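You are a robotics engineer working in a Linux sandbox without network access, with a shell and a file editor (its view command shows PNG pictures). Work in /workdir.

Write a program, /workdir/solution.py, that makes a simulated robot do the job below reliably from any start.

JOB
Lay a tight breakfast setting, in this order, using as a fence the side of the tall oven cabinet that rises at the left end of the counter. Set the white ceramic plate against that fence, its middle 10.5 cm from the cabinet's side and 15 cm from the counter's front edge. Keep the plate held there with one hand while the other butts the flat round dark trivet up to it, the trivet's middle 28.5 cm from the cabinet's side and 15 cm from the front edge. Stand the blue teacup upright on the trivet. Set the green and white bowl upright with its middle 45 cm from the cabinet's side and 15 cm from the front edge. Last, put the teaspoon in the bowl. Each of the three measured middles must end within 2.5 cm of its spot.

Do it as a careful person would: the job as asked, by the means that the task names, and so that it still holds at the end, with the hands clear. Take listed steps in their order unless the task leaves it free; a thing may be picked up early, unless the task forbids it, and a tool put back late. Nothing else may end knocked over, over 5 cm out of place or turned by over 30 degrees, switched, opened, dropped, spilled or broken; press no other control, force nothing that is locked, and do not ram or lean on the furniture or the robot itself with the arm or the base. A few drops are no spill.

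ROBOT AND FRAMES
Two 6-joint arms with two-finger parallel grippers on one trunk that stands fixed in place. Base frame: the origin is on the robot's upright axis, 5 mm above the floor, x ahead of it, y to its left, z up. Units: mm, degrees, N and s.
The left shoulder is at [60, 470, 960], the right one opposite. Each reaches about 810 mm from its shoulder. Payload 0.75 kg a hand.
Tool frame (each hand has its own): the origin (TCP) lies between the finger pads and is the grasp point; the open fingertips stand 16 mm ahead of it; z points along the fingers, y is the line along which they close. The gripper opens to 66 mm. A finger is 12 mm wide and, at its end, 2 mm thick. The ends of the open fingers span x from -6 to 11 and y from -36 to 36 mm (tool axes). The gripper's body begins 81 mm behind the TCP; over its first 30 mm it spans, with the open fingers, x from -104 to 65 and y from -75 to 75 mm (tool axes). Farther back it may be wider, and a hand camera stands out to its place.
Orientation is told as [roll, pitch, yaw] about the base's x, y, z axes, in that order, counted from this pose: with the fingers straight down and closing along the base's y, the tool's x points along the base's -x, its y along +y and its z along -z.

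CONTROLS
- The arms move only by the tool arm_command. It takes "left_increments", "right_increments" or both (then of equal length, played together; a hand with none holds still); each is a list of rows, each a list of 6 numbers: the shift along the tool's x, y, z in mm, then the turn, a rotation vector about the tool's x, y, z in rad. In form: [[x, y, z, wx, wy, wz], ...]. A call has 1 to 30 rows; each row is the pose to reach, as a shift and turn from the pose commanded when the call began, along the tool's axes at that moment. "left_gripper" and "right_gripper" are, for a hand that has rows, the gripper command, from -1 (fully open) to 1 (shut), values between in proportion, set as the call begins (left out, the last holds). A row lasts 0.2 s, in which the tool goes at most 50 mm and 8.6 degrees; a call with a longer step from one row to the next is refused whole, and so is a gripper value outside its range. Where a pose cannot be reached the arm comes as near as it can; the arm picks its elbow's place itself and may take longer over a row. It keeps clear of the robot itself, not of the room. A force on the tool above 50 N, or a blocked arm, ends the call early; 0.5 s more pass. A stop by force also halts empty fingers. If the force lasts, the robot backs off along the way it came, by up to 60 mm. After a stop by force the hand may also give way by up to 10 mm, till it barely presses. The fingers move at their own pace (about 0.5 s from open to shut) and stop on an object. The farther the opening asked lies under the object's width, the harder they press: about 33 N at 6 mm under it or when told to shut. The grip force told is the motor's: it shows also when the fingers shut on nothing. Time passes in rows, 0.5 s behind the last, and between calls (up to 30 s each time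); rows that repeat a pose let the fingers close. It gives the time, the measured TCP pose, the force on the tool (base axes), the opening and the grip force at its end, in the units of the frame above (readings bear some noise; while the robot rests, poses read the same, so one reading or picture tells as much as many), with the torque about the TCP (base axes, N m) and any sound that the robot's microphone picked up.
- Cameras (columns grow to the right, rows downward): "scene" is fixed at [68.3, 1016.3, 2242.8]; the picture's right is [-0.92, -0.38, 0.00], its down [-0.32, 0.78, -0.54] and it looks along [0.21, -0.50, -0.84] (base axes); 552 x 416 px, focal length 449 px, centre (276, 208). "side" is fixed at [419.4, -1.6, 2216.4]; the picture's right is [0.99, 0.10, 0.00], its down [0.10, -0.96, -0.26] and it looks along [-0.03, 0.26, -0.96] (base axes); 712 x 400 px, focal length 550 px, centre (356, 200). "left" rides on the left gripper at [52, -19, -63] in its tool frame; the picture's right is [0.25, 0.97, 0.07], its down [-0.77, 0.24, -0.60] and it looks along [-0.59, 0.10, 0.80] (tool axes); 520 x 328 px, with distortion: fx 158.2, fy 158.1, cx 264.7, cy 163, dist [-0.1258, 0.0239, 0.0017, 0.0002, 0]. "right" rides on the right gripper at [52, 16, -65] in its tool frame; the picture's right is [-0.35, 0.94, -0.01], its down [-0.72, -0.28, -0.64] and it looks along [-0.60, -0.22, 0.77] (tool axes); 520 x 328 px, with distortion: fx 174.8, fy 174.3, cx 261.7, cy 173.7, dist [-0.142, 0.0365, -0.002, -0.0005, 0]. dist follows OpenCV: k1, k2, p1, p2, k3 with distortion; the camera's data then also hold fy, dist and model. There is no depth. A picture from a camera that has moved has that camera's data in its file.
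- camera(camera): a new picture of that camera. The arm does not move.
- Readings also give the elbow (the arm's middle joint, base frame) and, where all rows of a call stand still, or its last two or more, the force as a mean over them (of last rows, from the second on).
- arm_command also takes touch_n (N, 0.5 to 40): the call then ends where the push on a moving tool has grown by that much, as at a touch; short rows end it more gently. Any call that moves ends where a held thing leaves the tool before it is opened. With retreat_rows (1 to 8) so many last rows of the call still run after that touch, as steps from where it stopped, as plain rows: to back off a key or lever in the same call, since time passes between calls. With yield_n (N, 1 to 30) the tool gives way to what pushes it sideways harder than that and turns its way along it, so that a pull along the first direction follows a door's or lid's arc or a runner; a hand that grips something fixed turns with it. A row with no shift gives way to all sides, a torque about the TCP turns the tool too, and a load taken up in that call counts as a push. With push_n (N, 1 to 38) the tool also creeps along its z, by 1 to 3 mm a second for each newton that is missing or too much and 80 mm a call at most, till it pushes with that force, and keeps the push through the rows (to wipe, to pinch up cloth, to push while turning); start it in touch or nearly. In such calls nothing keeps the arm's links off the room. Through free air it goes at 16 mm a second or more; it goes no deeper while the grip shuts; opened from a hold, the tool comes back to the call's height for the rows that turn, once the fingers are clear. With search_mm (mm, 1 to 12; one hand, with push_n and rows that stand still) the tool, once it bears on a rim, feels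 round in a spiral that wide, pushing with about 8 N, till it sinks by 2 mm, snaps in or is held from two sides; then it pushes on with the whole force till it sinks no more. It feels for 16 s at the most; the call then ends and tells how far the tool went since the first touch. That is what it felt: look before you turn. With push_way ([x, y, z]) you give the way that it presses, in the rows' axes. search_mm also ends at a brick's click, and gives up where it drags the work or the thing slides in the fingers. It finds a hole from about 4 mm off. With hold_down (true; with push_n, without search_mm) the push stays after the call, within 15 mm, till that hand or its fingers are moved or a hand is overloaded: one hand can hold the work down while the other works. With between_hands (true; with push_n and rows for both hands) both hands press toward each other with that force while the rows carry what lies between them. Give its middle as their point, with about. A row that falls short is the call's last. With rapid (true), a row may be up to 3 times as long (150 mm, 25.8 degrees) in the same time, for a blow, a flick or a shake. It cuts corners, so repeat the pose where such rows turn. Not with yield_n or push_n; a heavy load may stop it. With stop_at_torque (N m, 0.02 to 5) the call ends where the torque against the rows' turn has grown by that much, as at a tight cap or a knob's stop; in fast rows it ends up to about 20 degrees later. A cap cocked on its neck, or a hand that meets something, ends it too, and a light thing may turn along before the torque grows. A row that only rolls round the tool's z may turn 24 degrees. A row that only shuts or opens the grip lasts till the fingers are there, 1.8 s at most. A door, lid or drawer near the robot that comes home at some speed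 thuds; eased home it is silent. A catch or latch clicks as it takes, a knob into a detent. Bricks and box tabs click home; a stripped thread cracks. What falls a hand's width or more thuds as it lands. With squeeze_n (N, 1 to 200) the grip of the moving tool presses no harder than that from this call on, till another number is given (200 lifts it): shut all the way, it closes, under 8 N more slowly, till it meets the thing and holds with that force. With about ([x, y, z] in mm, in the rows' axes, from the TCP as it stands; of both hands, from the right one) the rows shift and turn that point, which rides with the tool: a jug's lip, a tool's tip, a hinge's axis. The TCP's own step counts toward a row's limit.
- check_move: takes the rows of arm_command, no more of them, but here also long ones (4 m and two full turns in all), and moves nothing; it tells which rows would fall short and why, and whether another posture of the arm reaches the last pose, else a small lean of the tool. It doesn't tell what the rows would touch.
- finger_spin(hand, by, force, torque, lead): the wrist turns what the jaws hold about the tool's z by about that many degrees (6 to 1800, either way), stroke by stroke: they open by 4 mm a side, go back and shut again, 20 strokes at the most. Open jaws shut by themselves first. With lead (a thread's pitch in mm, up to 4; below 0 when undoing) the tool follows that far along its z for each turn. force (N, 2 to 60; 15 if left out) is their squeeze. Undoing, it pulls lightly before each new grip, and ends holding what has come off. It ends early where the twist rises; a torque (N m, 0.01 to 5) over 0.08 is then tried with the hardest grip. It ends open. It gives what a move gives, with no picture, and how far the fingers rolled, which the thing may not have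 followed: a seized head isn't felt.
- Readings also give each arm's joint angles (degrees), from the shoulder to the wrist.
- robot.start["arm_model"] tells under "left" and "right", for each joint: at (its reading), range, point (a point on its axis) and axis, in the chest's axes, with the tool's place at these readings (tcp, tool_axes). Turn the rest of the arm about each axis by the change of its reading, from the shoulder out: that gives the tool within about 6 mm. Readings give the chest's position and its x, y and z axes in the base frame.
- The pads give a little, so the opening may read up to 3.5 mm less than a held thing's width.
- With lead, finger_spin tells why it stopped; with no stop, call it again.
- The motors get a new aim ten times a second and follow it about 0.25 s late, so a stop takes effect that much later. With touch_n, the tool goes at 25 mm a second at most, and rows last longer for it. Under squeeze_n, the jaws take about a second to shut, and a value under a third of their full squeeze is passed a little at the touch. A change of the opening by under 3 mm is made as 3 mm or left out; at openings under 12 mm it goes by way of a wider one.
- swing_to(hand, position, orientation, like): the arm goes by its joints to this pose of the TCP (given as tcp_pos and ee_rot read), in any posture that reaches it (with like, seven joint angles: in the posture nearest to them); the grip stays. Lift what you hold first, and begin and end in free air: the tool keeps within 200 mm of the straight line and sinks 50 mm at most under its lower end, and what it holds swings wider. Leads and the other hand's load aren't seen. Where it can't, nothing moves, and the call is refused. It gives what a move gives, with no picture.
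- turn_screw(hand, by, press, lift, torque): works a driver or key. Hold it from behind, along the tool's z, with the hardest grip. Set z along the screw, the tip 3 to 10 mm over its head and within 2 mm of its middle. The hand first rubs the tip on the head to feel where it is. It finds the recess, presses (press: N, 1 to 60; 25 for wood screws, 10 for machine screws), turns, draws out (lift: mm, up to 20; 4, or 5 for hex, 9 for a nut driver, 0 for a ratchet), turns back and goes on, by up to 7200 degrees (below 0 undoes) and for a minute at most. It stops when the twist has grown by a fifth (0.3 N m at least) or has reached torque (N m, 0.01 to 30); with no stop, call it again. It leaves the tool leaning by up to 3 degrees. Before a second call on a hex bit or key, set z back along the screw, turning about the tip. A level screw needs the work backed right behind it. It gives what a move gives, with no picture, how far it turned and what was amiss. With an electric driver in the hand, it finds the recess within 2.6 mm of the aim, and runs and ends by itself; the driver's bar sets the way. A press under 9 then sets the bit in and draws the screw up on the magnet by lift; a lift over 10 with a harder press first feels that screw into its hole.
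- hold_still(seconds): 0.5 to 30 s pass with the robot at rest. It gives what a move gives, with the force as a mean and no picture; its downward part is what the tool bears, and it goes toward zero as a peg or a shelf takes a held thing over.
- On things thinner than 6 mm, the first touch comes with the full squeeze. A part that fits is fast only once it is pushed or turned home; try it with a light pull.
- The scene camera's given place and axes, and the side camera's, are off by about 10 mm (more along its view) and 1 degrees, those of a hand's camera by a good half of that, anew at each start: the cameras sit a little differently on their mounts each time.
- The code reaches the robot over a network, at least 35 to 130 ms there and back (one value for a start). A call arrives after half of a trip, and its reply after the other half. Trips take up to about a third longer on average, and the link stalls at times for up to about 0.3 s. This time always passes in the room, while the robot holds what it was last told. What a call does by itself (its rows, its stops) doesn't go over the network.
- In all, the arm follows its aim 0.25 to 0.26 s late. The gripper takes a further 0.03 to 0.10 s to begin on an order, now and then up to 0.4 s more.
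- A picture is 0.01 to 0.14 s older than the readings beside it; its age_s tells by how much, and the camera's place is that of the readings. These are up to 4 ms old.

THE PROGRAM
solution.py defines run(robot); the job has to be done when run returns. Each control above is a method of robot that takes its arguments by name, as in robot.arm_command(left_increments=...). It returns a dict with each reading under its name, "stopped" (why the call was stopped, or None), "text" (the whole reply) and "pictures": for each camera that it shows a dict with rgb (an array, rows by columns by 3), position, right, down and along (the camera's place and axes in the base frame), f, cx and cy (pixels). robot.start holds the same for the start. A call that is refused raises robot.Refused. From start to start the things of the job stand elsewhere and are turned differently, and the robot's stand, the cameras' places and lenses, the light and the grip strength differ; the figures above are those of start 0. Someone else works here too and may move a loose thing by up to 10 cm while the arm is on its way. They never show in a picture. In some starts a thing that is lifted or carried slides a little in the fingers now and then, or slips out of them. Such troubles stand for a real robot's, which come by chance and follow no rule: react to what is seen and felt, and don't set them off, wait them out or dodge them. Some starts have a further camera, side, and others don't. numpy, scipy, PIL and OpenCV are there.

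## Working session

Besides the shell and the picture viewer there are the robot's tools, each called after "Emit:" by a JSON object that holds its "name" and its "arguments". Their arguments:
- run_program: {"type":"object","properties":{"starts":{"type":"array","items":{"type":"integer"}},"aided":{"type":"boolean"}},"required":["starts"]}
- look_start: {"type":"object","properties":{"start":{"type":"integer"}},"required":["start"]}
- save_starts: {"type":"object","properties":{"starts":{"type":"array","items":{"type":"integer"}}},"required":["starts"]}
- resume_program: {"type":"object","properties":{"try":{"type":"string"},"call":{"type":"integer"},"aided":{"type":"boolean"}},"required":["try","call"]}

Start 0 reads:
time: 0.0
left_tcp_pos: [293.3, 411.9, 1177.9]
left_ee_rot: [0.1, 0.4, 0.0]
left_force: [0.1, 0.5, 0.2]
left_ft_torque: [-0.03, -0.02, 0.02]
left_opening: 66.0
left_finger_force: 0.1
left_joint angles: [14.0, -17.9, 0.0, 85.6, 0.0, 112.8, 13.9]
left_elbow: [25.0, 479.0, 1264.1]
right_tcp_pos: [300.2, -470.5, 1157.7]
right_ee_rot: [0.0, 0.5, -0.3]
right_force: [-0.4, -0.3, -0.2]
right_ft_torque: [-0.02, 0.04, -0.02]
right_opening: 66.0
right_finger_force: 0.1
right_joint angles: [-0.1, -19.3, 0.0, 90.9, 0.0, 108.9, 0.1]
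right_elbow: [17.0, -469.9, 1263.1]
chest position: [0.2, -0.1, 960.2]
chest axes: [[1.0, 0.0, 0.0], [0.0, 1.0, 0.0], [0.0, 0.0, 1.0]]
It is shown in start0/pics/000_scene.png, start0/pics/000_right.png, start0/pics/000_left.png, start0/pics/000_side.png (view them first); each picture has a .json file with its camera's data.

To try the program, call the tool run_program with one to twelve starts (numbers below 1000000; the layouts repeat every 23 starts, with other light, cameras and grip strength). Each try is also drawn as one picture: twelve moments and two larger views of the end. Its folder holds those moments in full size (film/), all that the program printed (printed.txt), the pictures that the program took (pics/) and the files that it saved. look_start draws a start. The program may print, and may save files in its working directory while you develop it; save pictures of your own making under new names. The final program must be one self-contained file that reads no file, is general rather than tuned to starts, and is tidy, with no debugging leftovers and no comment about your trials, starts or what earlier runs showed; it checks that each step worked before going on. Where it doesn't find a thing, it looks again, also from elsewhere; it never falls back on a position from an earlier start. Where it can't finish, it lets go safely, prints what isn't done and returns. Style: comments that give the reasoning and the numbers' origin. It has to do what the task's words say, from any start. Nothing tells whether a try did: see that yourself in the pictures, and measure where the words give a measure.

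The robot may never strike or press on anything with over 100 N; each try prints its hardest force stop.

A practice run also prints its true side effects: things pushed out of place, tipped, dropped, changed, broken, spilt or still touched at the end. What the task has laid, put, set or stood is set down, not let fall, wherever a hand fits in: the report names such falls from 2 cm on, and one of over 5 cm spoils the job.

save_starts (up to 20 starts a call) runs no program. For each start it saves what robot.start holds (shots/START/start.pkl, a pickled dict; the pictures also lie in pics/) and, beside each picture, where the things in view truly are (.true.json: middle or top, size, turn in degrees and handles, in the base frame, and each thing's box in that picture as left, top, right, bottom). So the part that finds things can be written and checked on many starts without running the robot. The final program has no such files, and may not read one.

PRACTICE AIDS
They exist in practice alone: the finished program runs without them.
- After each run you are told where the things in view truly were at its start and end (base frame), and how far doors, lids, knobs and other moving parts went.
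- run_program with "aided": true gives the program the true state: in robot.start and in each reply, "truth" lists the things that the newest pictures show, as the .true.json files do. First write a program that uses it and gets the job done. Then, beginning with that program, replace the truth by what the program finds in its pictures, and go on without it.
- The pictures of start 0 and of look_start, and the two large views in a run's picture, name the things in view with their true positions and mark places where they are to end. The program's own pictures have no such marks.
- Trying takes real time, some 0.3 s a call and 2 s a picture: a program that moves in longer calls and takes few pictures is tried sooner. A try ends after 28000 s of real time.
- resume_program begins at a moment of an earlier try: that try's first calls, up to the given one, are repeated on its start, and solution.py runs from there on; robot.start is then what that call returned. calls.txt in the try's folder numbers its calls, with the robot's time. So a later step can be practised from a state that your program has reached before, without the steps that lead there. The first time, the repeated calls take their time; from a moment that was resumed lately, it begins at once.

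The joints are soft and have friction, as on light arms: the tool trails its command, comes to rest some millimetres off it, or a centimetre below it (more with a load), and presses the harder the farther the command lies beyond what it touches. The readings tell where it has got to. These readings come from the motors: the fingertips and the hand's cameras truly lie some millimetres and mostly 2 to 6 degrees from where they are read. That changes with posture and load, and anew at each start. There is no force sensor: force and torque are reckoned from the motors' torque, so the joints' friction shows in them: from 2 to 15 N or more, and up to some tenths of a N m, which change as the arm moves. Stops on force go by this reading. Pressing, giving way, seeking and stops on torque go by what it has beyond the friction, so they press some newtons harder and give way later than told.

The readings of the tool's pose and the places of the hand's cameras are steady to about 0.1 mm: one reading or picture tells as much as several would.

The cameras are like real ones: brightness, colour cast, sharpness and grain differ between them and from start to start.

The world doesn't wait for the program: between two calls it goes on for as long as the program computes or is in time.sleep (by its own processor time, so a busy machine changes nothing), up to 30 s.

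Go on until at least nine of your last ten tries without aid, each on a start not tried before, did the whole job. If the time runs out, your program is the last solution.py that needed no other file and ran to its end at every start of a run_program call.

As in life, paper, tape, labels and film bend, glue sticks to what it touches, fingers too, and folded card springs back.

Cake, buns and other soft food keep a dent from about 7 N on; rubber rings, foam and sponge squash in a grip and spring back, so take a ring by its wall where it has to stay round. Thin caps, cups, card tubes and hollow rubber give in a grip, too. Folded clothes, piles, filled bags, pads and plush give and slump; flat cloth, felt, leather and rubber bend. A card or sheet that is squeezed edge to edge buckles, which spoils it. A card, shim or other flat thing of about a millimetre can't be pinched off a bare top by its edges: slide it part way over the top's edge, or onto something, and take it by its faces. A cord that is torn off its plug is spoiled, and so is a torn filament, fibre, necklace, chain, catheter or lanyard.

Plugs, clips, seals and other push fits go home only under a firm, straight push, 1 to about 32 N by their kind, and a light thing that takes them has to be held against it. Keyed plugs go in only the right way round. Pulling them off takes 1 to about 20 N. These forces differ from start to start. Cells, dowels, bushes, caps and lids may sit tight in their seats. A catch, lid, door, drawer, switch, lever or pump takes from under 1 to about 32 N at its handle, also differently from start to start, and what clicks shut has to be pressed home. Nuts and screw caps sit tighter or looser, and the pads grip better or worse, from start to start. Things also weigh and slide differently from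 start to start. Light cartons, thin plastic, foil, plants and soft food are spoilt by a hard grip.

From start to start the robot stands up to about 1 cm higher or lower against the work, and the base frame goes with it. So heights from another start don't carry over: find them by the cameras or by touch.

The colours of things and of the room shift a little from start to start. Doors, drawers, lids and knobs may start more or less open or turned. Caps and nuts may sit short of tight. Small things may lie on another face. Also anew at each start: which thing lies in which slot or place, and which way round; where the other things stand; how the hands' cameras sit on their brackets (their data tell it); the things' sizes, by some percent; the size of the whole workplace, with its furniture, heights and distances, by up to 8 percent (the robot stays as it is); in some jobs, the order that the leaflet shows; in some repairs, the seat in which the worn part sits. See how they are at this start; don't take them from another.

```bash
cd /workdir; ls -laR . | head -50; cat start0/pics/*.json; nproc; python3 -c "import cv2, scipy, numpy; print(cv2.__version__, scipy.__version__, numpy.__version__)"
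```

```text
.:
total 16
drwxr-xr-x  4 agent agent 4096 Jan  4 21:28 .
drwxr-xr-x 22 root  root  4096 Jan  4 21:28 ..
drwxr-xr-x  2 agent agent 4096 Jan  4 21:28 pics
drwxr-xr-x  3 agent agent 4096 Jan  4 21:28 start0

./pics:
total 8
drwxr-xr-x 2 agent agent 4096 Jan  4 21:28 .
drwxr-xr-x 4 agent agent 4096 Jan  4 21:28 ..

./start0:
total 12
drwxr-xr-x 3 agent agent 4096 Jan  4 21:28 .
drwxr-xr-x 4 agent agent 4096 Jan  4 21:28 ..
drwxr-xr-x 2 agent agent 4096 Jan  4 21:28 pics

./start0/pics:
total 1244
drwxr-xr-x 2 agent agent   4096 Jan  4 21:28 .
drwxr-xr-x 3 agent agent   4096 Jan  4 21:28 ..
-rw-r--r-- 1 agent agent    273 Jan  1  1970 000_left.json
-rw-r--r-- 1 agent agent 277546 Jan  1  1970 000_left.png
-rw-r--r-- 1 agent agent    276 Jan  1  1970 000_right.json
-rw-r--r-- 1 agent agent 228591 Jan  1  1970 000_right.png
-rw-r--r-- 1 agent agent    197 Jan  1  1970 000_scene.json
-rw-r--r-- 1 agent agent 337524 Jan  1  1970 000_scene.png
-rw-r--r-- 1 agent agent    194 Jan  1  1970 000_side.json
-rw-r--r-- 1 agent agent 399922 Jan  1  1970 000_side.png
{"position": [242.6, 393.5, 1240.9], "right": [-0.2524, 0.9657, -0.061], "down": [0.771, 0.2388, 0.5903], "along": [0.5847, 0.1019, -0.8049], "f": 158.2, "cx": 264.7, "cy": 163.0, "fy": 158.1, "dist": [-0.1258, 0.0239, 0.0017, 0.0002, 0], "model": "radial", "age_s": 0.028}{"position": [248.7, -455.7, 1222.1], "right": [0.3594, 0.9331, 0.0109], "down": [0.7216, -0.2853, 0.6308], "along": [0.5917, -0.2189, -0.7759], "f": 174.8, "cx": 261.7, "cy": 173.7, "fy": 174.3, "dist": [-0.142, 0.0365, -0.002, -0.0005, 0], "model": "radial", "age_s": 0.035}{"position": [68.3, 1016.3, 2242.8], "right": [-0.9241, -0.3821, 0.0], "down": [-0.3206, 0.7756, -0.5438], "along": [0.2078, -0.5025, -0.8392], "f": 448.9, "cx": 276.0, "cy":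 208.0, "age_s": 0.065}{"position": [419.4, -1.6, 2216.4], "right": [0.9946, 0.1036, 0.0], "down": [0.0999, -0.9593, -0.2642], "along": [-0.0274, 0.2628, -0.9645], "f": 549.5, "cx": 356.0, "cy": 200.0, "age_s": 0.072}2
4.12.0 1.16.1 2.3.5
```

View /workdir/start0/pics/000_scene.png

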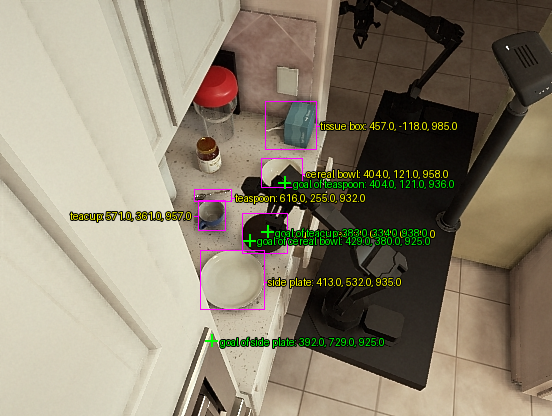

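View /workdir/start0/pics/000_side.png

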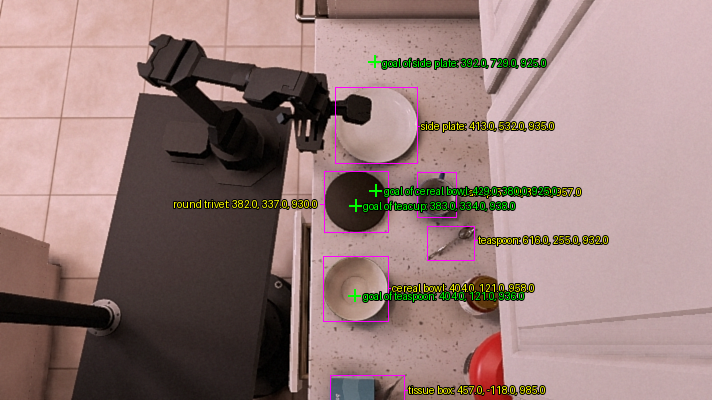

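View /workdir/start0/pics/000_left.png

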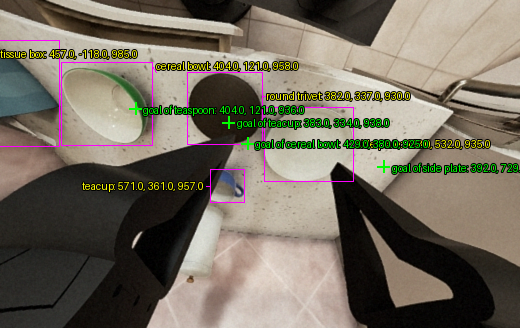

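View /workdir/start0/pics/000_right.png

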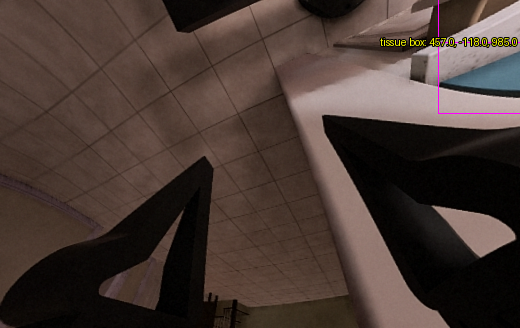

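Emit:
{"name": "save_starts", "arguments": {"starts": [0,1,2,3,4,5,6,7,8,9,10,11,12,13,14,15,16,17,18,19]}}

```text
shots/0: start.pkl, pics/000_scene.true.json, pics/000_right.true.json, pics/000_left.true.json, pics/000_side.true.json
shots/1: start.pkl, pics/000_scene.true.json, pics/000_right.true.json, pics/000_left.true.json, pics/000_side.true.json
shots/2: start.pkl, pics/000_scene.true.json, pics/000_right.true.json, pics/000_left.true.json, pics/000_side.true.json
shots/3: start.pkl, pics/000_scene.true.json, pics/000_right.true.json, pics/000_left.true.json, pics/000_side.true.json
shots/4: start.pkl, pics/000_scene.true.json, pics/000_right.true.json, pics/000_left.true.json, pics/000_side.true.json
shots/5: start.pkl, pics/000_scene.true.json, pics/000_right.true.json, pics/000_left.true.json, pics/000_side.true.json
shots/6: start.pkl, pics/000_scene.true.json, pics/000_right.true.json, pics/000_left.true.json, pics/000_side.true.json
shots/7: start.pkl, pics/000_scene.true.json, pics/000_right.true.json, pics/000_left.true.json, pics/000_side.true.json
shots/8: start.pkl, pics/000_scene.true.json, pics/000_right.true.json, pics/000_left.true.json, pics/000_side.true.json
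shots/9: start.pkl, pics/000_scene.true.json, pics/000_right.true.json, pics/000_left.true.json, pics/000_side.true.json
shots/10: start.pkl, pics/000_scene.true.json, pics/000_right.true.json, pics/000_left.true.json, pics/000_side.true.json
shots/11: start.pkl, pics/000_scene.true.json, pics/000_right.true.json, pics/000_left.true.json, pics/000_side.true.json
shots/12: start.pkl, pics/000_scene.true.json, pics/000_right.true.json, pics/000_left.true.json, pics/000_side.true.json
shots/13: start.pkl, pics/000_scene.true.json, pics/000_right.true.json, pics/000_left.true.json, pics/000_side.true.json
shots/14: start.pkl, pics/000_scene.true.json, pics/000_right.true.json, pics/000_left.true.json, pics/000_side.true.json
shots/15: start.pkl, pics/000_scene.true.json, pics/000_right.true.json, pics/000_left.true.json, pics/000_side.true.json
shots/16: start.pkl, pics/000_scene.true.json, pics/000_right.true.json, pics/000_left.true.json, pics/000_side.true.json
shots/17: start.pkl, pics/000_scene.true.json, pics/000_right.true.json, pics/000_left.true.json, pics/000_side.true.json
shots/18: start.pkl, pics/000_scene.true.json, pics/000_right.true.json, pics/000_left.true.json, pics/000_side.true.json
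shots/19: start.pkl, pics/000_scene.true.json, pics/000_right.true.json, pics/000_left.true.json, pics/000_side.true.json
```

```bash
cd /workdir; ls shots/0 shots/0/pics; cat shots/0/pics/000_scene.true.json; echo; cat shots/0/pics/000_side.true.json; python3 -c "
import pickle
d=pickle.load(open('shots/0/start.pkl','rb'))
for k,v in d.items():
    if k=='pictures':
        for c,p in v.items(): print(c,{a:(b if a!='rgb' else b.shape) for a,b in p.items()})
    else: print(k,v)
"
```

```text
shots/0:
pics
start.pkl

shots/0/pics:
000_left.json
000_left.png
000_left.true.json
000_right.json
000_right.png
000_right.true.json
000_scene.json
000_scene.png
000_scene.true.json
000_side.json
000_side.png
000_side.true.json
{"time_s": 0.0, "things": [{"name": "side plate", "centre": [413.0, 532.0, 935.0], "size": [204.0, 200.0, 20.0], "yaw": -84.0, "tilt": 0, "foot_top_z": [925.0, 946.0], "box": [200, 250, 264, 309]}, {"name": "back counter", "top": [519.0, 502.0, 925.0], "size": [611.0, 448.0], "yaw": -84.0}, {"name": "round trivet", "centre": [382.0, 337.0, 930.0], "size": [153.0, 153.0, 10.0], "yaw": -84.0, "tilt": 0, "foot_top_z": [924.0, 936.0], "box": [242, 213, 287, 253]}, {"name": "teacup", "centre": [571.0, 361.0, 957.0], "size": [114.0, 87.0, 63.0], "yaw": 78.0, "tilt": 0, "foot_top_z": [925.0, 988.0], "handles": [[582.0, 414.0, 966.0]], "box": [198, 200, 225, 230]}, {"name": "cereal bowl", "centre": [404.0, 121.0, 958.0], "size": [144.0, 141.0, 65.0], "yaw": 117.0, "tilt": 0, "foot_top_z": [925.0, 990.0], "box": [261, 158, 302, 187]}, {"name": "teaspoon", "centre": [616.0, 255.0, 932.0], "size": [133.0, 27.0, 14.0], "yaw": 39.0, "tilt": 0, "foot_top_z": [925.0, 939.0], "handles": [[602.0, 243.0, 932.0]], "box": [194, 189, 231, 201]}, {"name": "tissue box", "centre":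 [457.0, -118.0, 985.0], "size": [129.0, 119.0, 161.0], "yaw": -86.0, "tilt": 90, "foot_top_z": [925.0, 1044.0], "box": [265, 101, 316, 149]}]}
{"time_s": 0.0, "things": [{"name": "side plate", "centre": [413.0, 532.0, 935.0], "size": [204.0, 200.0, 20.0], "yaw": -84.0, "tilt": 0, "foot_top_z": [925.0, 946.0], "box": [335, 87, 417, 163]}, {"name": "back counter", "top": [519.0, 502.0, 925.0], "size": [611.0, 448.0], "yaw": -84.0}, {"name": "round trivet", "centre": [382.0, 337.0, 930.0], "size": [153.0, 153.0, 10.0], "yaw": -84.0, "tilt": 0, "foot_top_z": [924.0, 936.0], "box": [324, 171, 388, 232]}, {"name": "teacup", "centre": [571.0, 361.0, 957.0], "size": [114.0, 87.0, 63.0], "yaw": 78.0, "tilt": 0, "foot_top_z": [925.0, 988.0], "handles": [[582.0, 414.0, 966.0]], "box": [417, 172, 456, 217]}, {"name": "cereal bowl", "centre": [404.0, 121.0, 958.0], "size": [144.0, 141.0, 65.0], "yaw": 117.0, "tilt": 0, "foot_top_z": [925.0, 990.0], "box": [323, 256, 388, 321]}, {"name": "teaspoon", "centre": [616.0, 255.0, 932.0], "size": [133.0, 27.0, 14.0], "yaw": 39.0, "tilt": 0, "foot_top_z": [925.0, 939.0], "handles": [[602.0, 243.0, 932.0]], "box": [427, 226, 474, 260]}, {"name": "tissue box", "centre": [457.0, -118.0, 985.0], "size": [129.0, 119.0, 161.0], "yaw": -86.0, "tilt": 90, "foot_top_z": [925.0, 1044.0], "box": [330, 375, 404, 400]}]}stopped None
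text time: 0.0
left_tcp_pos: [293.3, 411.9, 1177.9]
left_ee_rot: [0.1, 0.4, 0.0]
left_force: [0.1, 0.5, 0.2]
left_ft_torque: [-0.03, -0.02, 0.02]
left_opening: 66.0
left_finger_force: 0.1
left_joint angles: [14.0, -17.9, 0.0, 85.6, 0.0, 112.8, 13.9]
left_elbow: [25.0, 479.0, 1264.1]
right_tcp_pos: [300.2, -470.5, 1157.7]
right_ee_rot: [0.0, 0.5, -0.3]
right_force: [-0.4, -0.3, -0.2]
right_ft_torque: [-0.02, 0.04, -0.02]
right_opening: 66.0
right_finger_force: 0.1
right_joint angles: [-0.1, -19.3, 0.0, 90.9, 0.0, 108.9, 0.1]
right_elbow: [17.0, -469.9, 1263.1]
chest position: [0.2, -0.1, 960.2]
chest axes: [[1.0, 0.0, 0.0], [0.0, 1.0, 0.0], [0.0, 0.0, 1.0]]
time 0.0
left_tcp_pos [293.3, 411.9, 1177.9]
left_ee_rot [0.1, 0.4, 0.0]
left_force [0.1, 0.5, 0.2]
left_ft_torque [-0.03, -0.02, 0.02]
left_opening 66.0
left_finger_force 0.1
left_joint angles [14.0, -17.9, 0.0, 85.6, 0.0, 112.8, 13.9]
left_elbow [25.0, 479.0, 1264.1]
right_tcp_pos [300.2, -470.5, 1157.7]
right_ee_rot [0.0, 0.5, -0.3]
right_force [-0.4, -0.3, -0.2]
right_ft_torque [-0.02, 0.04, -0.02]
right_opening 66.0
right_finger_force 0.1
right_joint angles [-0.1, -19.3, 0.0, 90.9, 0.0, 108.9, 0.1]
right_elbow [17.0, -469.9, 1263.1]
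chest position [0.2, -0.1, 960.2]
chest axes [[1.0, 0.0, 0.0], [0.0, 1.0, 0.0], [0.0, 0.0, 1.0]]
scene {'position': array([  68.3, 1016.3, 2242.8]), 'right': array([-0.9241, -0.3821,  0.    ]), 'down': array([-0.3206,  0.7756, -0.5438]), 'along': array([ 0.2078, -0.5025, -0.8392]), 'f': 448.9, 'cx': 276.0, 'cy': 208.0, 'age_s': 0.065, 'rgb': (416, 552, 3)}
right {'position': array([ 248.7, -455.7, 1222.1]), 'right': array([0.3594, 0.9331, 0.0109]), 'down': array([ 0.7216, -0.2853,  0.6308]), 'along': array([ 0.5917, -0.2189, -0.7759]), 'f': 174.8, 'cx': 261.7, 'cy': 173.7, 'fy': 174.3, 'dist': array([-0.142 ,  0.0365, -0.002 , -0.0005,  0.    ]), 'model': 'radial', 'age_s': 0.035, 'rgb': (328, 520, 3)}
left {'position': array([ 242.6,  393.5, 1240.9]), 'right': array([-0.2524,  0.9657, -0.061 ]), 'down': array([0.771 , 0.2388, 0.5903]), 'along': array([ 0.5847,  0.1019, -0.8049]), 'f': 158.2, 'cx': 264.7, 'cy': 163.0, 'fy': 158.1, 'dist': array([-0.1258,  0.0239,  0.0017,  0.0002,  0.    ]), 'model': 'radial', 'age_s': 0.028, 'rgb': (328, 520, 3)}
side {'position': array([ 4.1940e+02, -1.6000e+00,  2.2164e+03]), 'right': array([0.9946, 0.1036, 0.    ]), 'down': array([ 0.0999, -0.9593, -0.2642]), 'along': array([-0.0274,  0.2628, -0.9645]), 'f': 549.5, 'cx': 356.0, 'cy': 200.0, 'age_s': 0.072, 'rgb': (400, 712, 3)}
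arm_model {'left': {'at': [14.02, -17.92, 0.0, 85.61, -0.02, 112.82, 13.95], 'range': [[-175.0, 175.0], [-104.0, 70.0], [0.0, 0.0], [2.0, 178.0], [-175.0, 175.0], [-105.0, 126.0], [-175.0, 175.0]], 'point': [[60.0, 470.0, -48.1], [60.0, 470.0, 0.0], [60.0, 470.0, 0.0], [25.4, 478.6, 303.8], [204.9, 433.8, 379.7], [294.7, 411.4, 417.7], [293.8, 411.7, 312.9]], 'axis': [[0.0, 0.0, -1.0], [0.2422, 0.9702, 0.0], [0.0, 0.0, 0.0], [0.2422, 0.9702, 0.0], [-0.8976, 0.2241, -0.3797], [0.242, 0.9703, 0.0004], [0.0085, -0.0025, 1.0]], 'slides': [False, False, False, False, False, False, False], 'tcp': [293.1, 411.9, 217.9], 'tool_axes': [[-1.0, 0.0003, 0.0077], [0.0003, 1.0, 0.0025], [-0.0077, 0.0025, -1.0]]}, 'right': {'at': [-0.12, -19.3, 0.0, 90.94, -0.03, 108.85, 0.11], 'range': [[-175.0, 175.0], [-104.0, 70.0], [0.0, 0.0], [2.0, 178.0], [-175.0, 175.0], [-105.0, 126.0], [-175.0, 175.0]], 'point': [[60.0, -470.0, -48.0], [60.0, -470.0, 0.0], [60.0, -470.0, 0.0], [17.1, -469.9, 302.8], [206.9, -470.3, 365.8], [301.8, -470.5, 397.3], [300.9, -470.6, 292.5]], 'axis': [[0.0, 0.0, 1.0], [0.0022, 1.0, 0.0], [0.0, 0.0, 0.0], [0.0022, 1.0, 0.0], [0.9491, -0.0021, 0.3149], [0.0024, 1.0, -0.0006], [-0.0088, -0.0005, -1.0]], 'slides': [False, False, False, False, False, False, False], 'tcp': [300.1, -470.6, 197.5], 'tool_axes': [[-1.0, 0.005, 0.008], [0.005, 1.0, -0.0006], [-0.008, -0.0005, -1.0]]}}
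```

Emit:
{"name": "save_starts", "arguments": {"starts": [20,21,22,23,24,25,26,27,28,29,30,31,32,33,34,35,36,37,38,39]}}

```text
shots/20: start.pkl, pics/000_scene.true.json, pics/000_right.true.json, pics/000_left.true.json, pics/000_side.true.json
shots/21: start.pkl, pics/000_scene.true.json, pics/000_right.true.json, pics/000_left.true.json, pics/000_side.true.json
shots/22: start.pkl, pics/000_scene.true.json, pics/000_right.true.json, pics/000_left.true.json, pics/000_side.true.json
shots/23: start.pkl, pics/000_scene.true.json, pics/000_right.true.json, pics/000_left.true.json, pics/000_side.true.json
shots/24: start.pkl, pics/000_scene.true.json, pics/000_right.true.json, pics/000_left.true.json, pics/000_side.true.json
shots/25: start.pkl, pics/000_scene.true.json, pics/000_right.true.json, pics/000_left.true.json, pics/000_side.true.json
shots/26: start.pkl, pics/000_scene.true.json, pics/000_right.true.json, pics/000_left.true.json, pics/000_side.true.json
shots/27: start.pkl, pics/000_scene.true.json, pics/000_right.true.json, pics/000_left.true.json, pics/000_side.true.json
shots/28: start.pkl, pics/000_scene.true.json, pics/000_right.true.json, pics/000_left.true.json, pics/000_side.true.json
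shots/29: start.pkl, pics/000_scene.true.json, pics/000_right.true.json, pics/000_left.true.json, pics/000_side.true.json
shots/30: start.pkl, pics/000_scene.true.json, pics/000_right.true.json, pics/000_left.true.json, pics/000_side.true.json
shots/31: start.pkl, pics/000_scene.true.json, pics/000_right.true.json, pics/000_left.true.json, pics/000_side.true.json
shots/32: start.pkl, pics/000_scene.true.json, pics/000_right.true.json, pics/000_left.true.json, pics/000_side.true.json
shots/33: start.pkl, pics/000_scene.true.json, pics/000_right.true.json, pics/000_left.true.json, pics/000_side.true.json
shots/34: start.pkl, pics/000_scene.true.json, pics/000_right.true.json, pics/000_left.true.json, pics/000_side.true.json
shots/35: start.pkl, pics/000_scene.true.json, pics/000_right.true.json, pics/000_left.true.json, pics/000_side.true.json
shots/36: start.pkl, pics/000_scene.true.json, pics/000_right.true.json, pics/000_left.true.json, pics/000_side.true.json
shots/37: start.pkl, pics/000_scene.true.json, pics/000_right.true.json, pics/000_left.true.json, pics/000_side.true.json
shots/38: start.pkl, pics/000_scene.true.json, pics/000_right.true.json, pics/000_left.true.json, pics/000_side.true.json
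shots/39: start.pkl, pics/000_scene.true.json, pics/000_right.true.json, pics/000_left.true.json, pics/000_side.true.json
```

```bash
cd /workdir; mkdir -p dev; cat > dev/common.py <<'E'
import pickle, json, glob, numpy as np, cv2
def load(s): return pickle.load(open(f'/workdir/shots/{s}/start.pkl','rb'))
def truth(s):
    t={}
    for f in glob.glob(f'/workdir/shots/{s}/pics/*.true.json'):
        for th in json.load(open(f))['things']: t[th['name']]=th
    return t
def sheet(ims, cols, name, scale=1):
    h=max(i.shape[0] for i in ims); w=max(i.shape[1] for i in ims)
    rows=(len(ims)+cols-1)//cols
    S=np.zeros((rows*h,cols*w,3),np.uint8)
    for k,i in enumerate(ims):
        if i.ndim==2: i=np.dstack([i]*3)
        S[k//cols*h:k//cols*h+i.shape[0],k%cols*w:k%cols*w+i.shape[1]]=i
    if scale!=1: S=cv2.resize(S,None,fx=scale,fy=scale,interpolation=cv2.INTER_AREA if scale<1 else cv2.INTER_CUBIC)
    cv2.imwrite(name,S[:,:,::-1])
E
cd dev; python3 -c "
from common import *
for s in range(40):
    d=load(s);t=truth(s)
    print(s,list(d['pictures']),d['pictures']['scene']['position'],d['pictures']['scene']['rgb'].shape,d['pictures']['scene']['f'],d['pictures'].get('side',{}).get('position'),d['left_tcp_pos'],d['right_tcp_pos'])
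    for n,th in t.items(): print('    ',n,th.get('centre',th.get('top')),th['size'],th['yaw'],th.get('tilt'),th.get('handles',''))
"
```

```text
0 ['scene', 'right', 'left', 'side'] [  68.3 1016.3 2242.8] (416, 552, 3) 448.9 [ 4.1940e+02 -1.6000e+00  2.2164e+03] [293.3, 411.9, 1177.9] [300.2, -470.5, 1157.7]
     side plate [413.0, 532.0, 935.0] [204.0, 200.0, 20.0] -84.0 0 
     back counter [519.0, 502.0, 925.0] [611.0, 448.0] -84.0 None 
     round trivet [382.0, 337.0, 930.0] [153.0, 153.0, 10.0] -84.0 0 
     teacup [571.0, 361.0, 957.0] [114.0, 87.0, 63.0] 78.0 0 [[582.0, 414.0, 966.0]]
     cereal bowl [404.0, 121.0, 958.0] [144.0, 141.0, 65.0] 117.0 0 
     teaspoon [616.0, 255.0, 932.0] [133.0, 27.0, 14.0] 39.0 0 [[602.0, 243.0, 932.0]]
     tissue box [457.0, -118.0, 985.0] [129.0, 119.0, 161.0] -86.0 90 
1 ['scene', 'right', 'left', 'side'] [ -44.4  979.5 2046.6] (416, 552, 3) 500.4 [ 236.7 -123.7 2081. ] [227.9, 641.9, 1168.2] [305.4, -181.8, 1170.6]
     side plate [514.0, 114.0, 931.0] [200.0, 197.0, 20.0] -89.0 0 
     back counter [615.0, 76.0, 921.0] [600.0, 440.0] -89.0 None 
     round trivet [468.0, -75.0, 925.0] [150.0, 150.0, 10.0] -89.0 0 
     teacup [688.0, -75.0, 952.0] [112.0, 86.0, 62.0] 98.0 0 [[681.0, -23.0, 961.0]]
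     cereal bowl [461.0, -330.0, 952.0] [140.0, 138.0, 63.0] 94.0 0 
     teaspoon [609.0, -229.0, 927.0] [130.0, 27.0, 13.0] 83.0 0 [[607.0, -247.0, 927.0]]Traceback (most recent call last):
  File "<string>", line 6, in <module>
    for n,th in t.items(): print('    ',n,th.get('centre',th.get('top')),th['size'],th['yaw'],th.get('tilt'),th.get('handles',''))
                                                                         ~~^^^^^^^^
KeyError: 'size'
```

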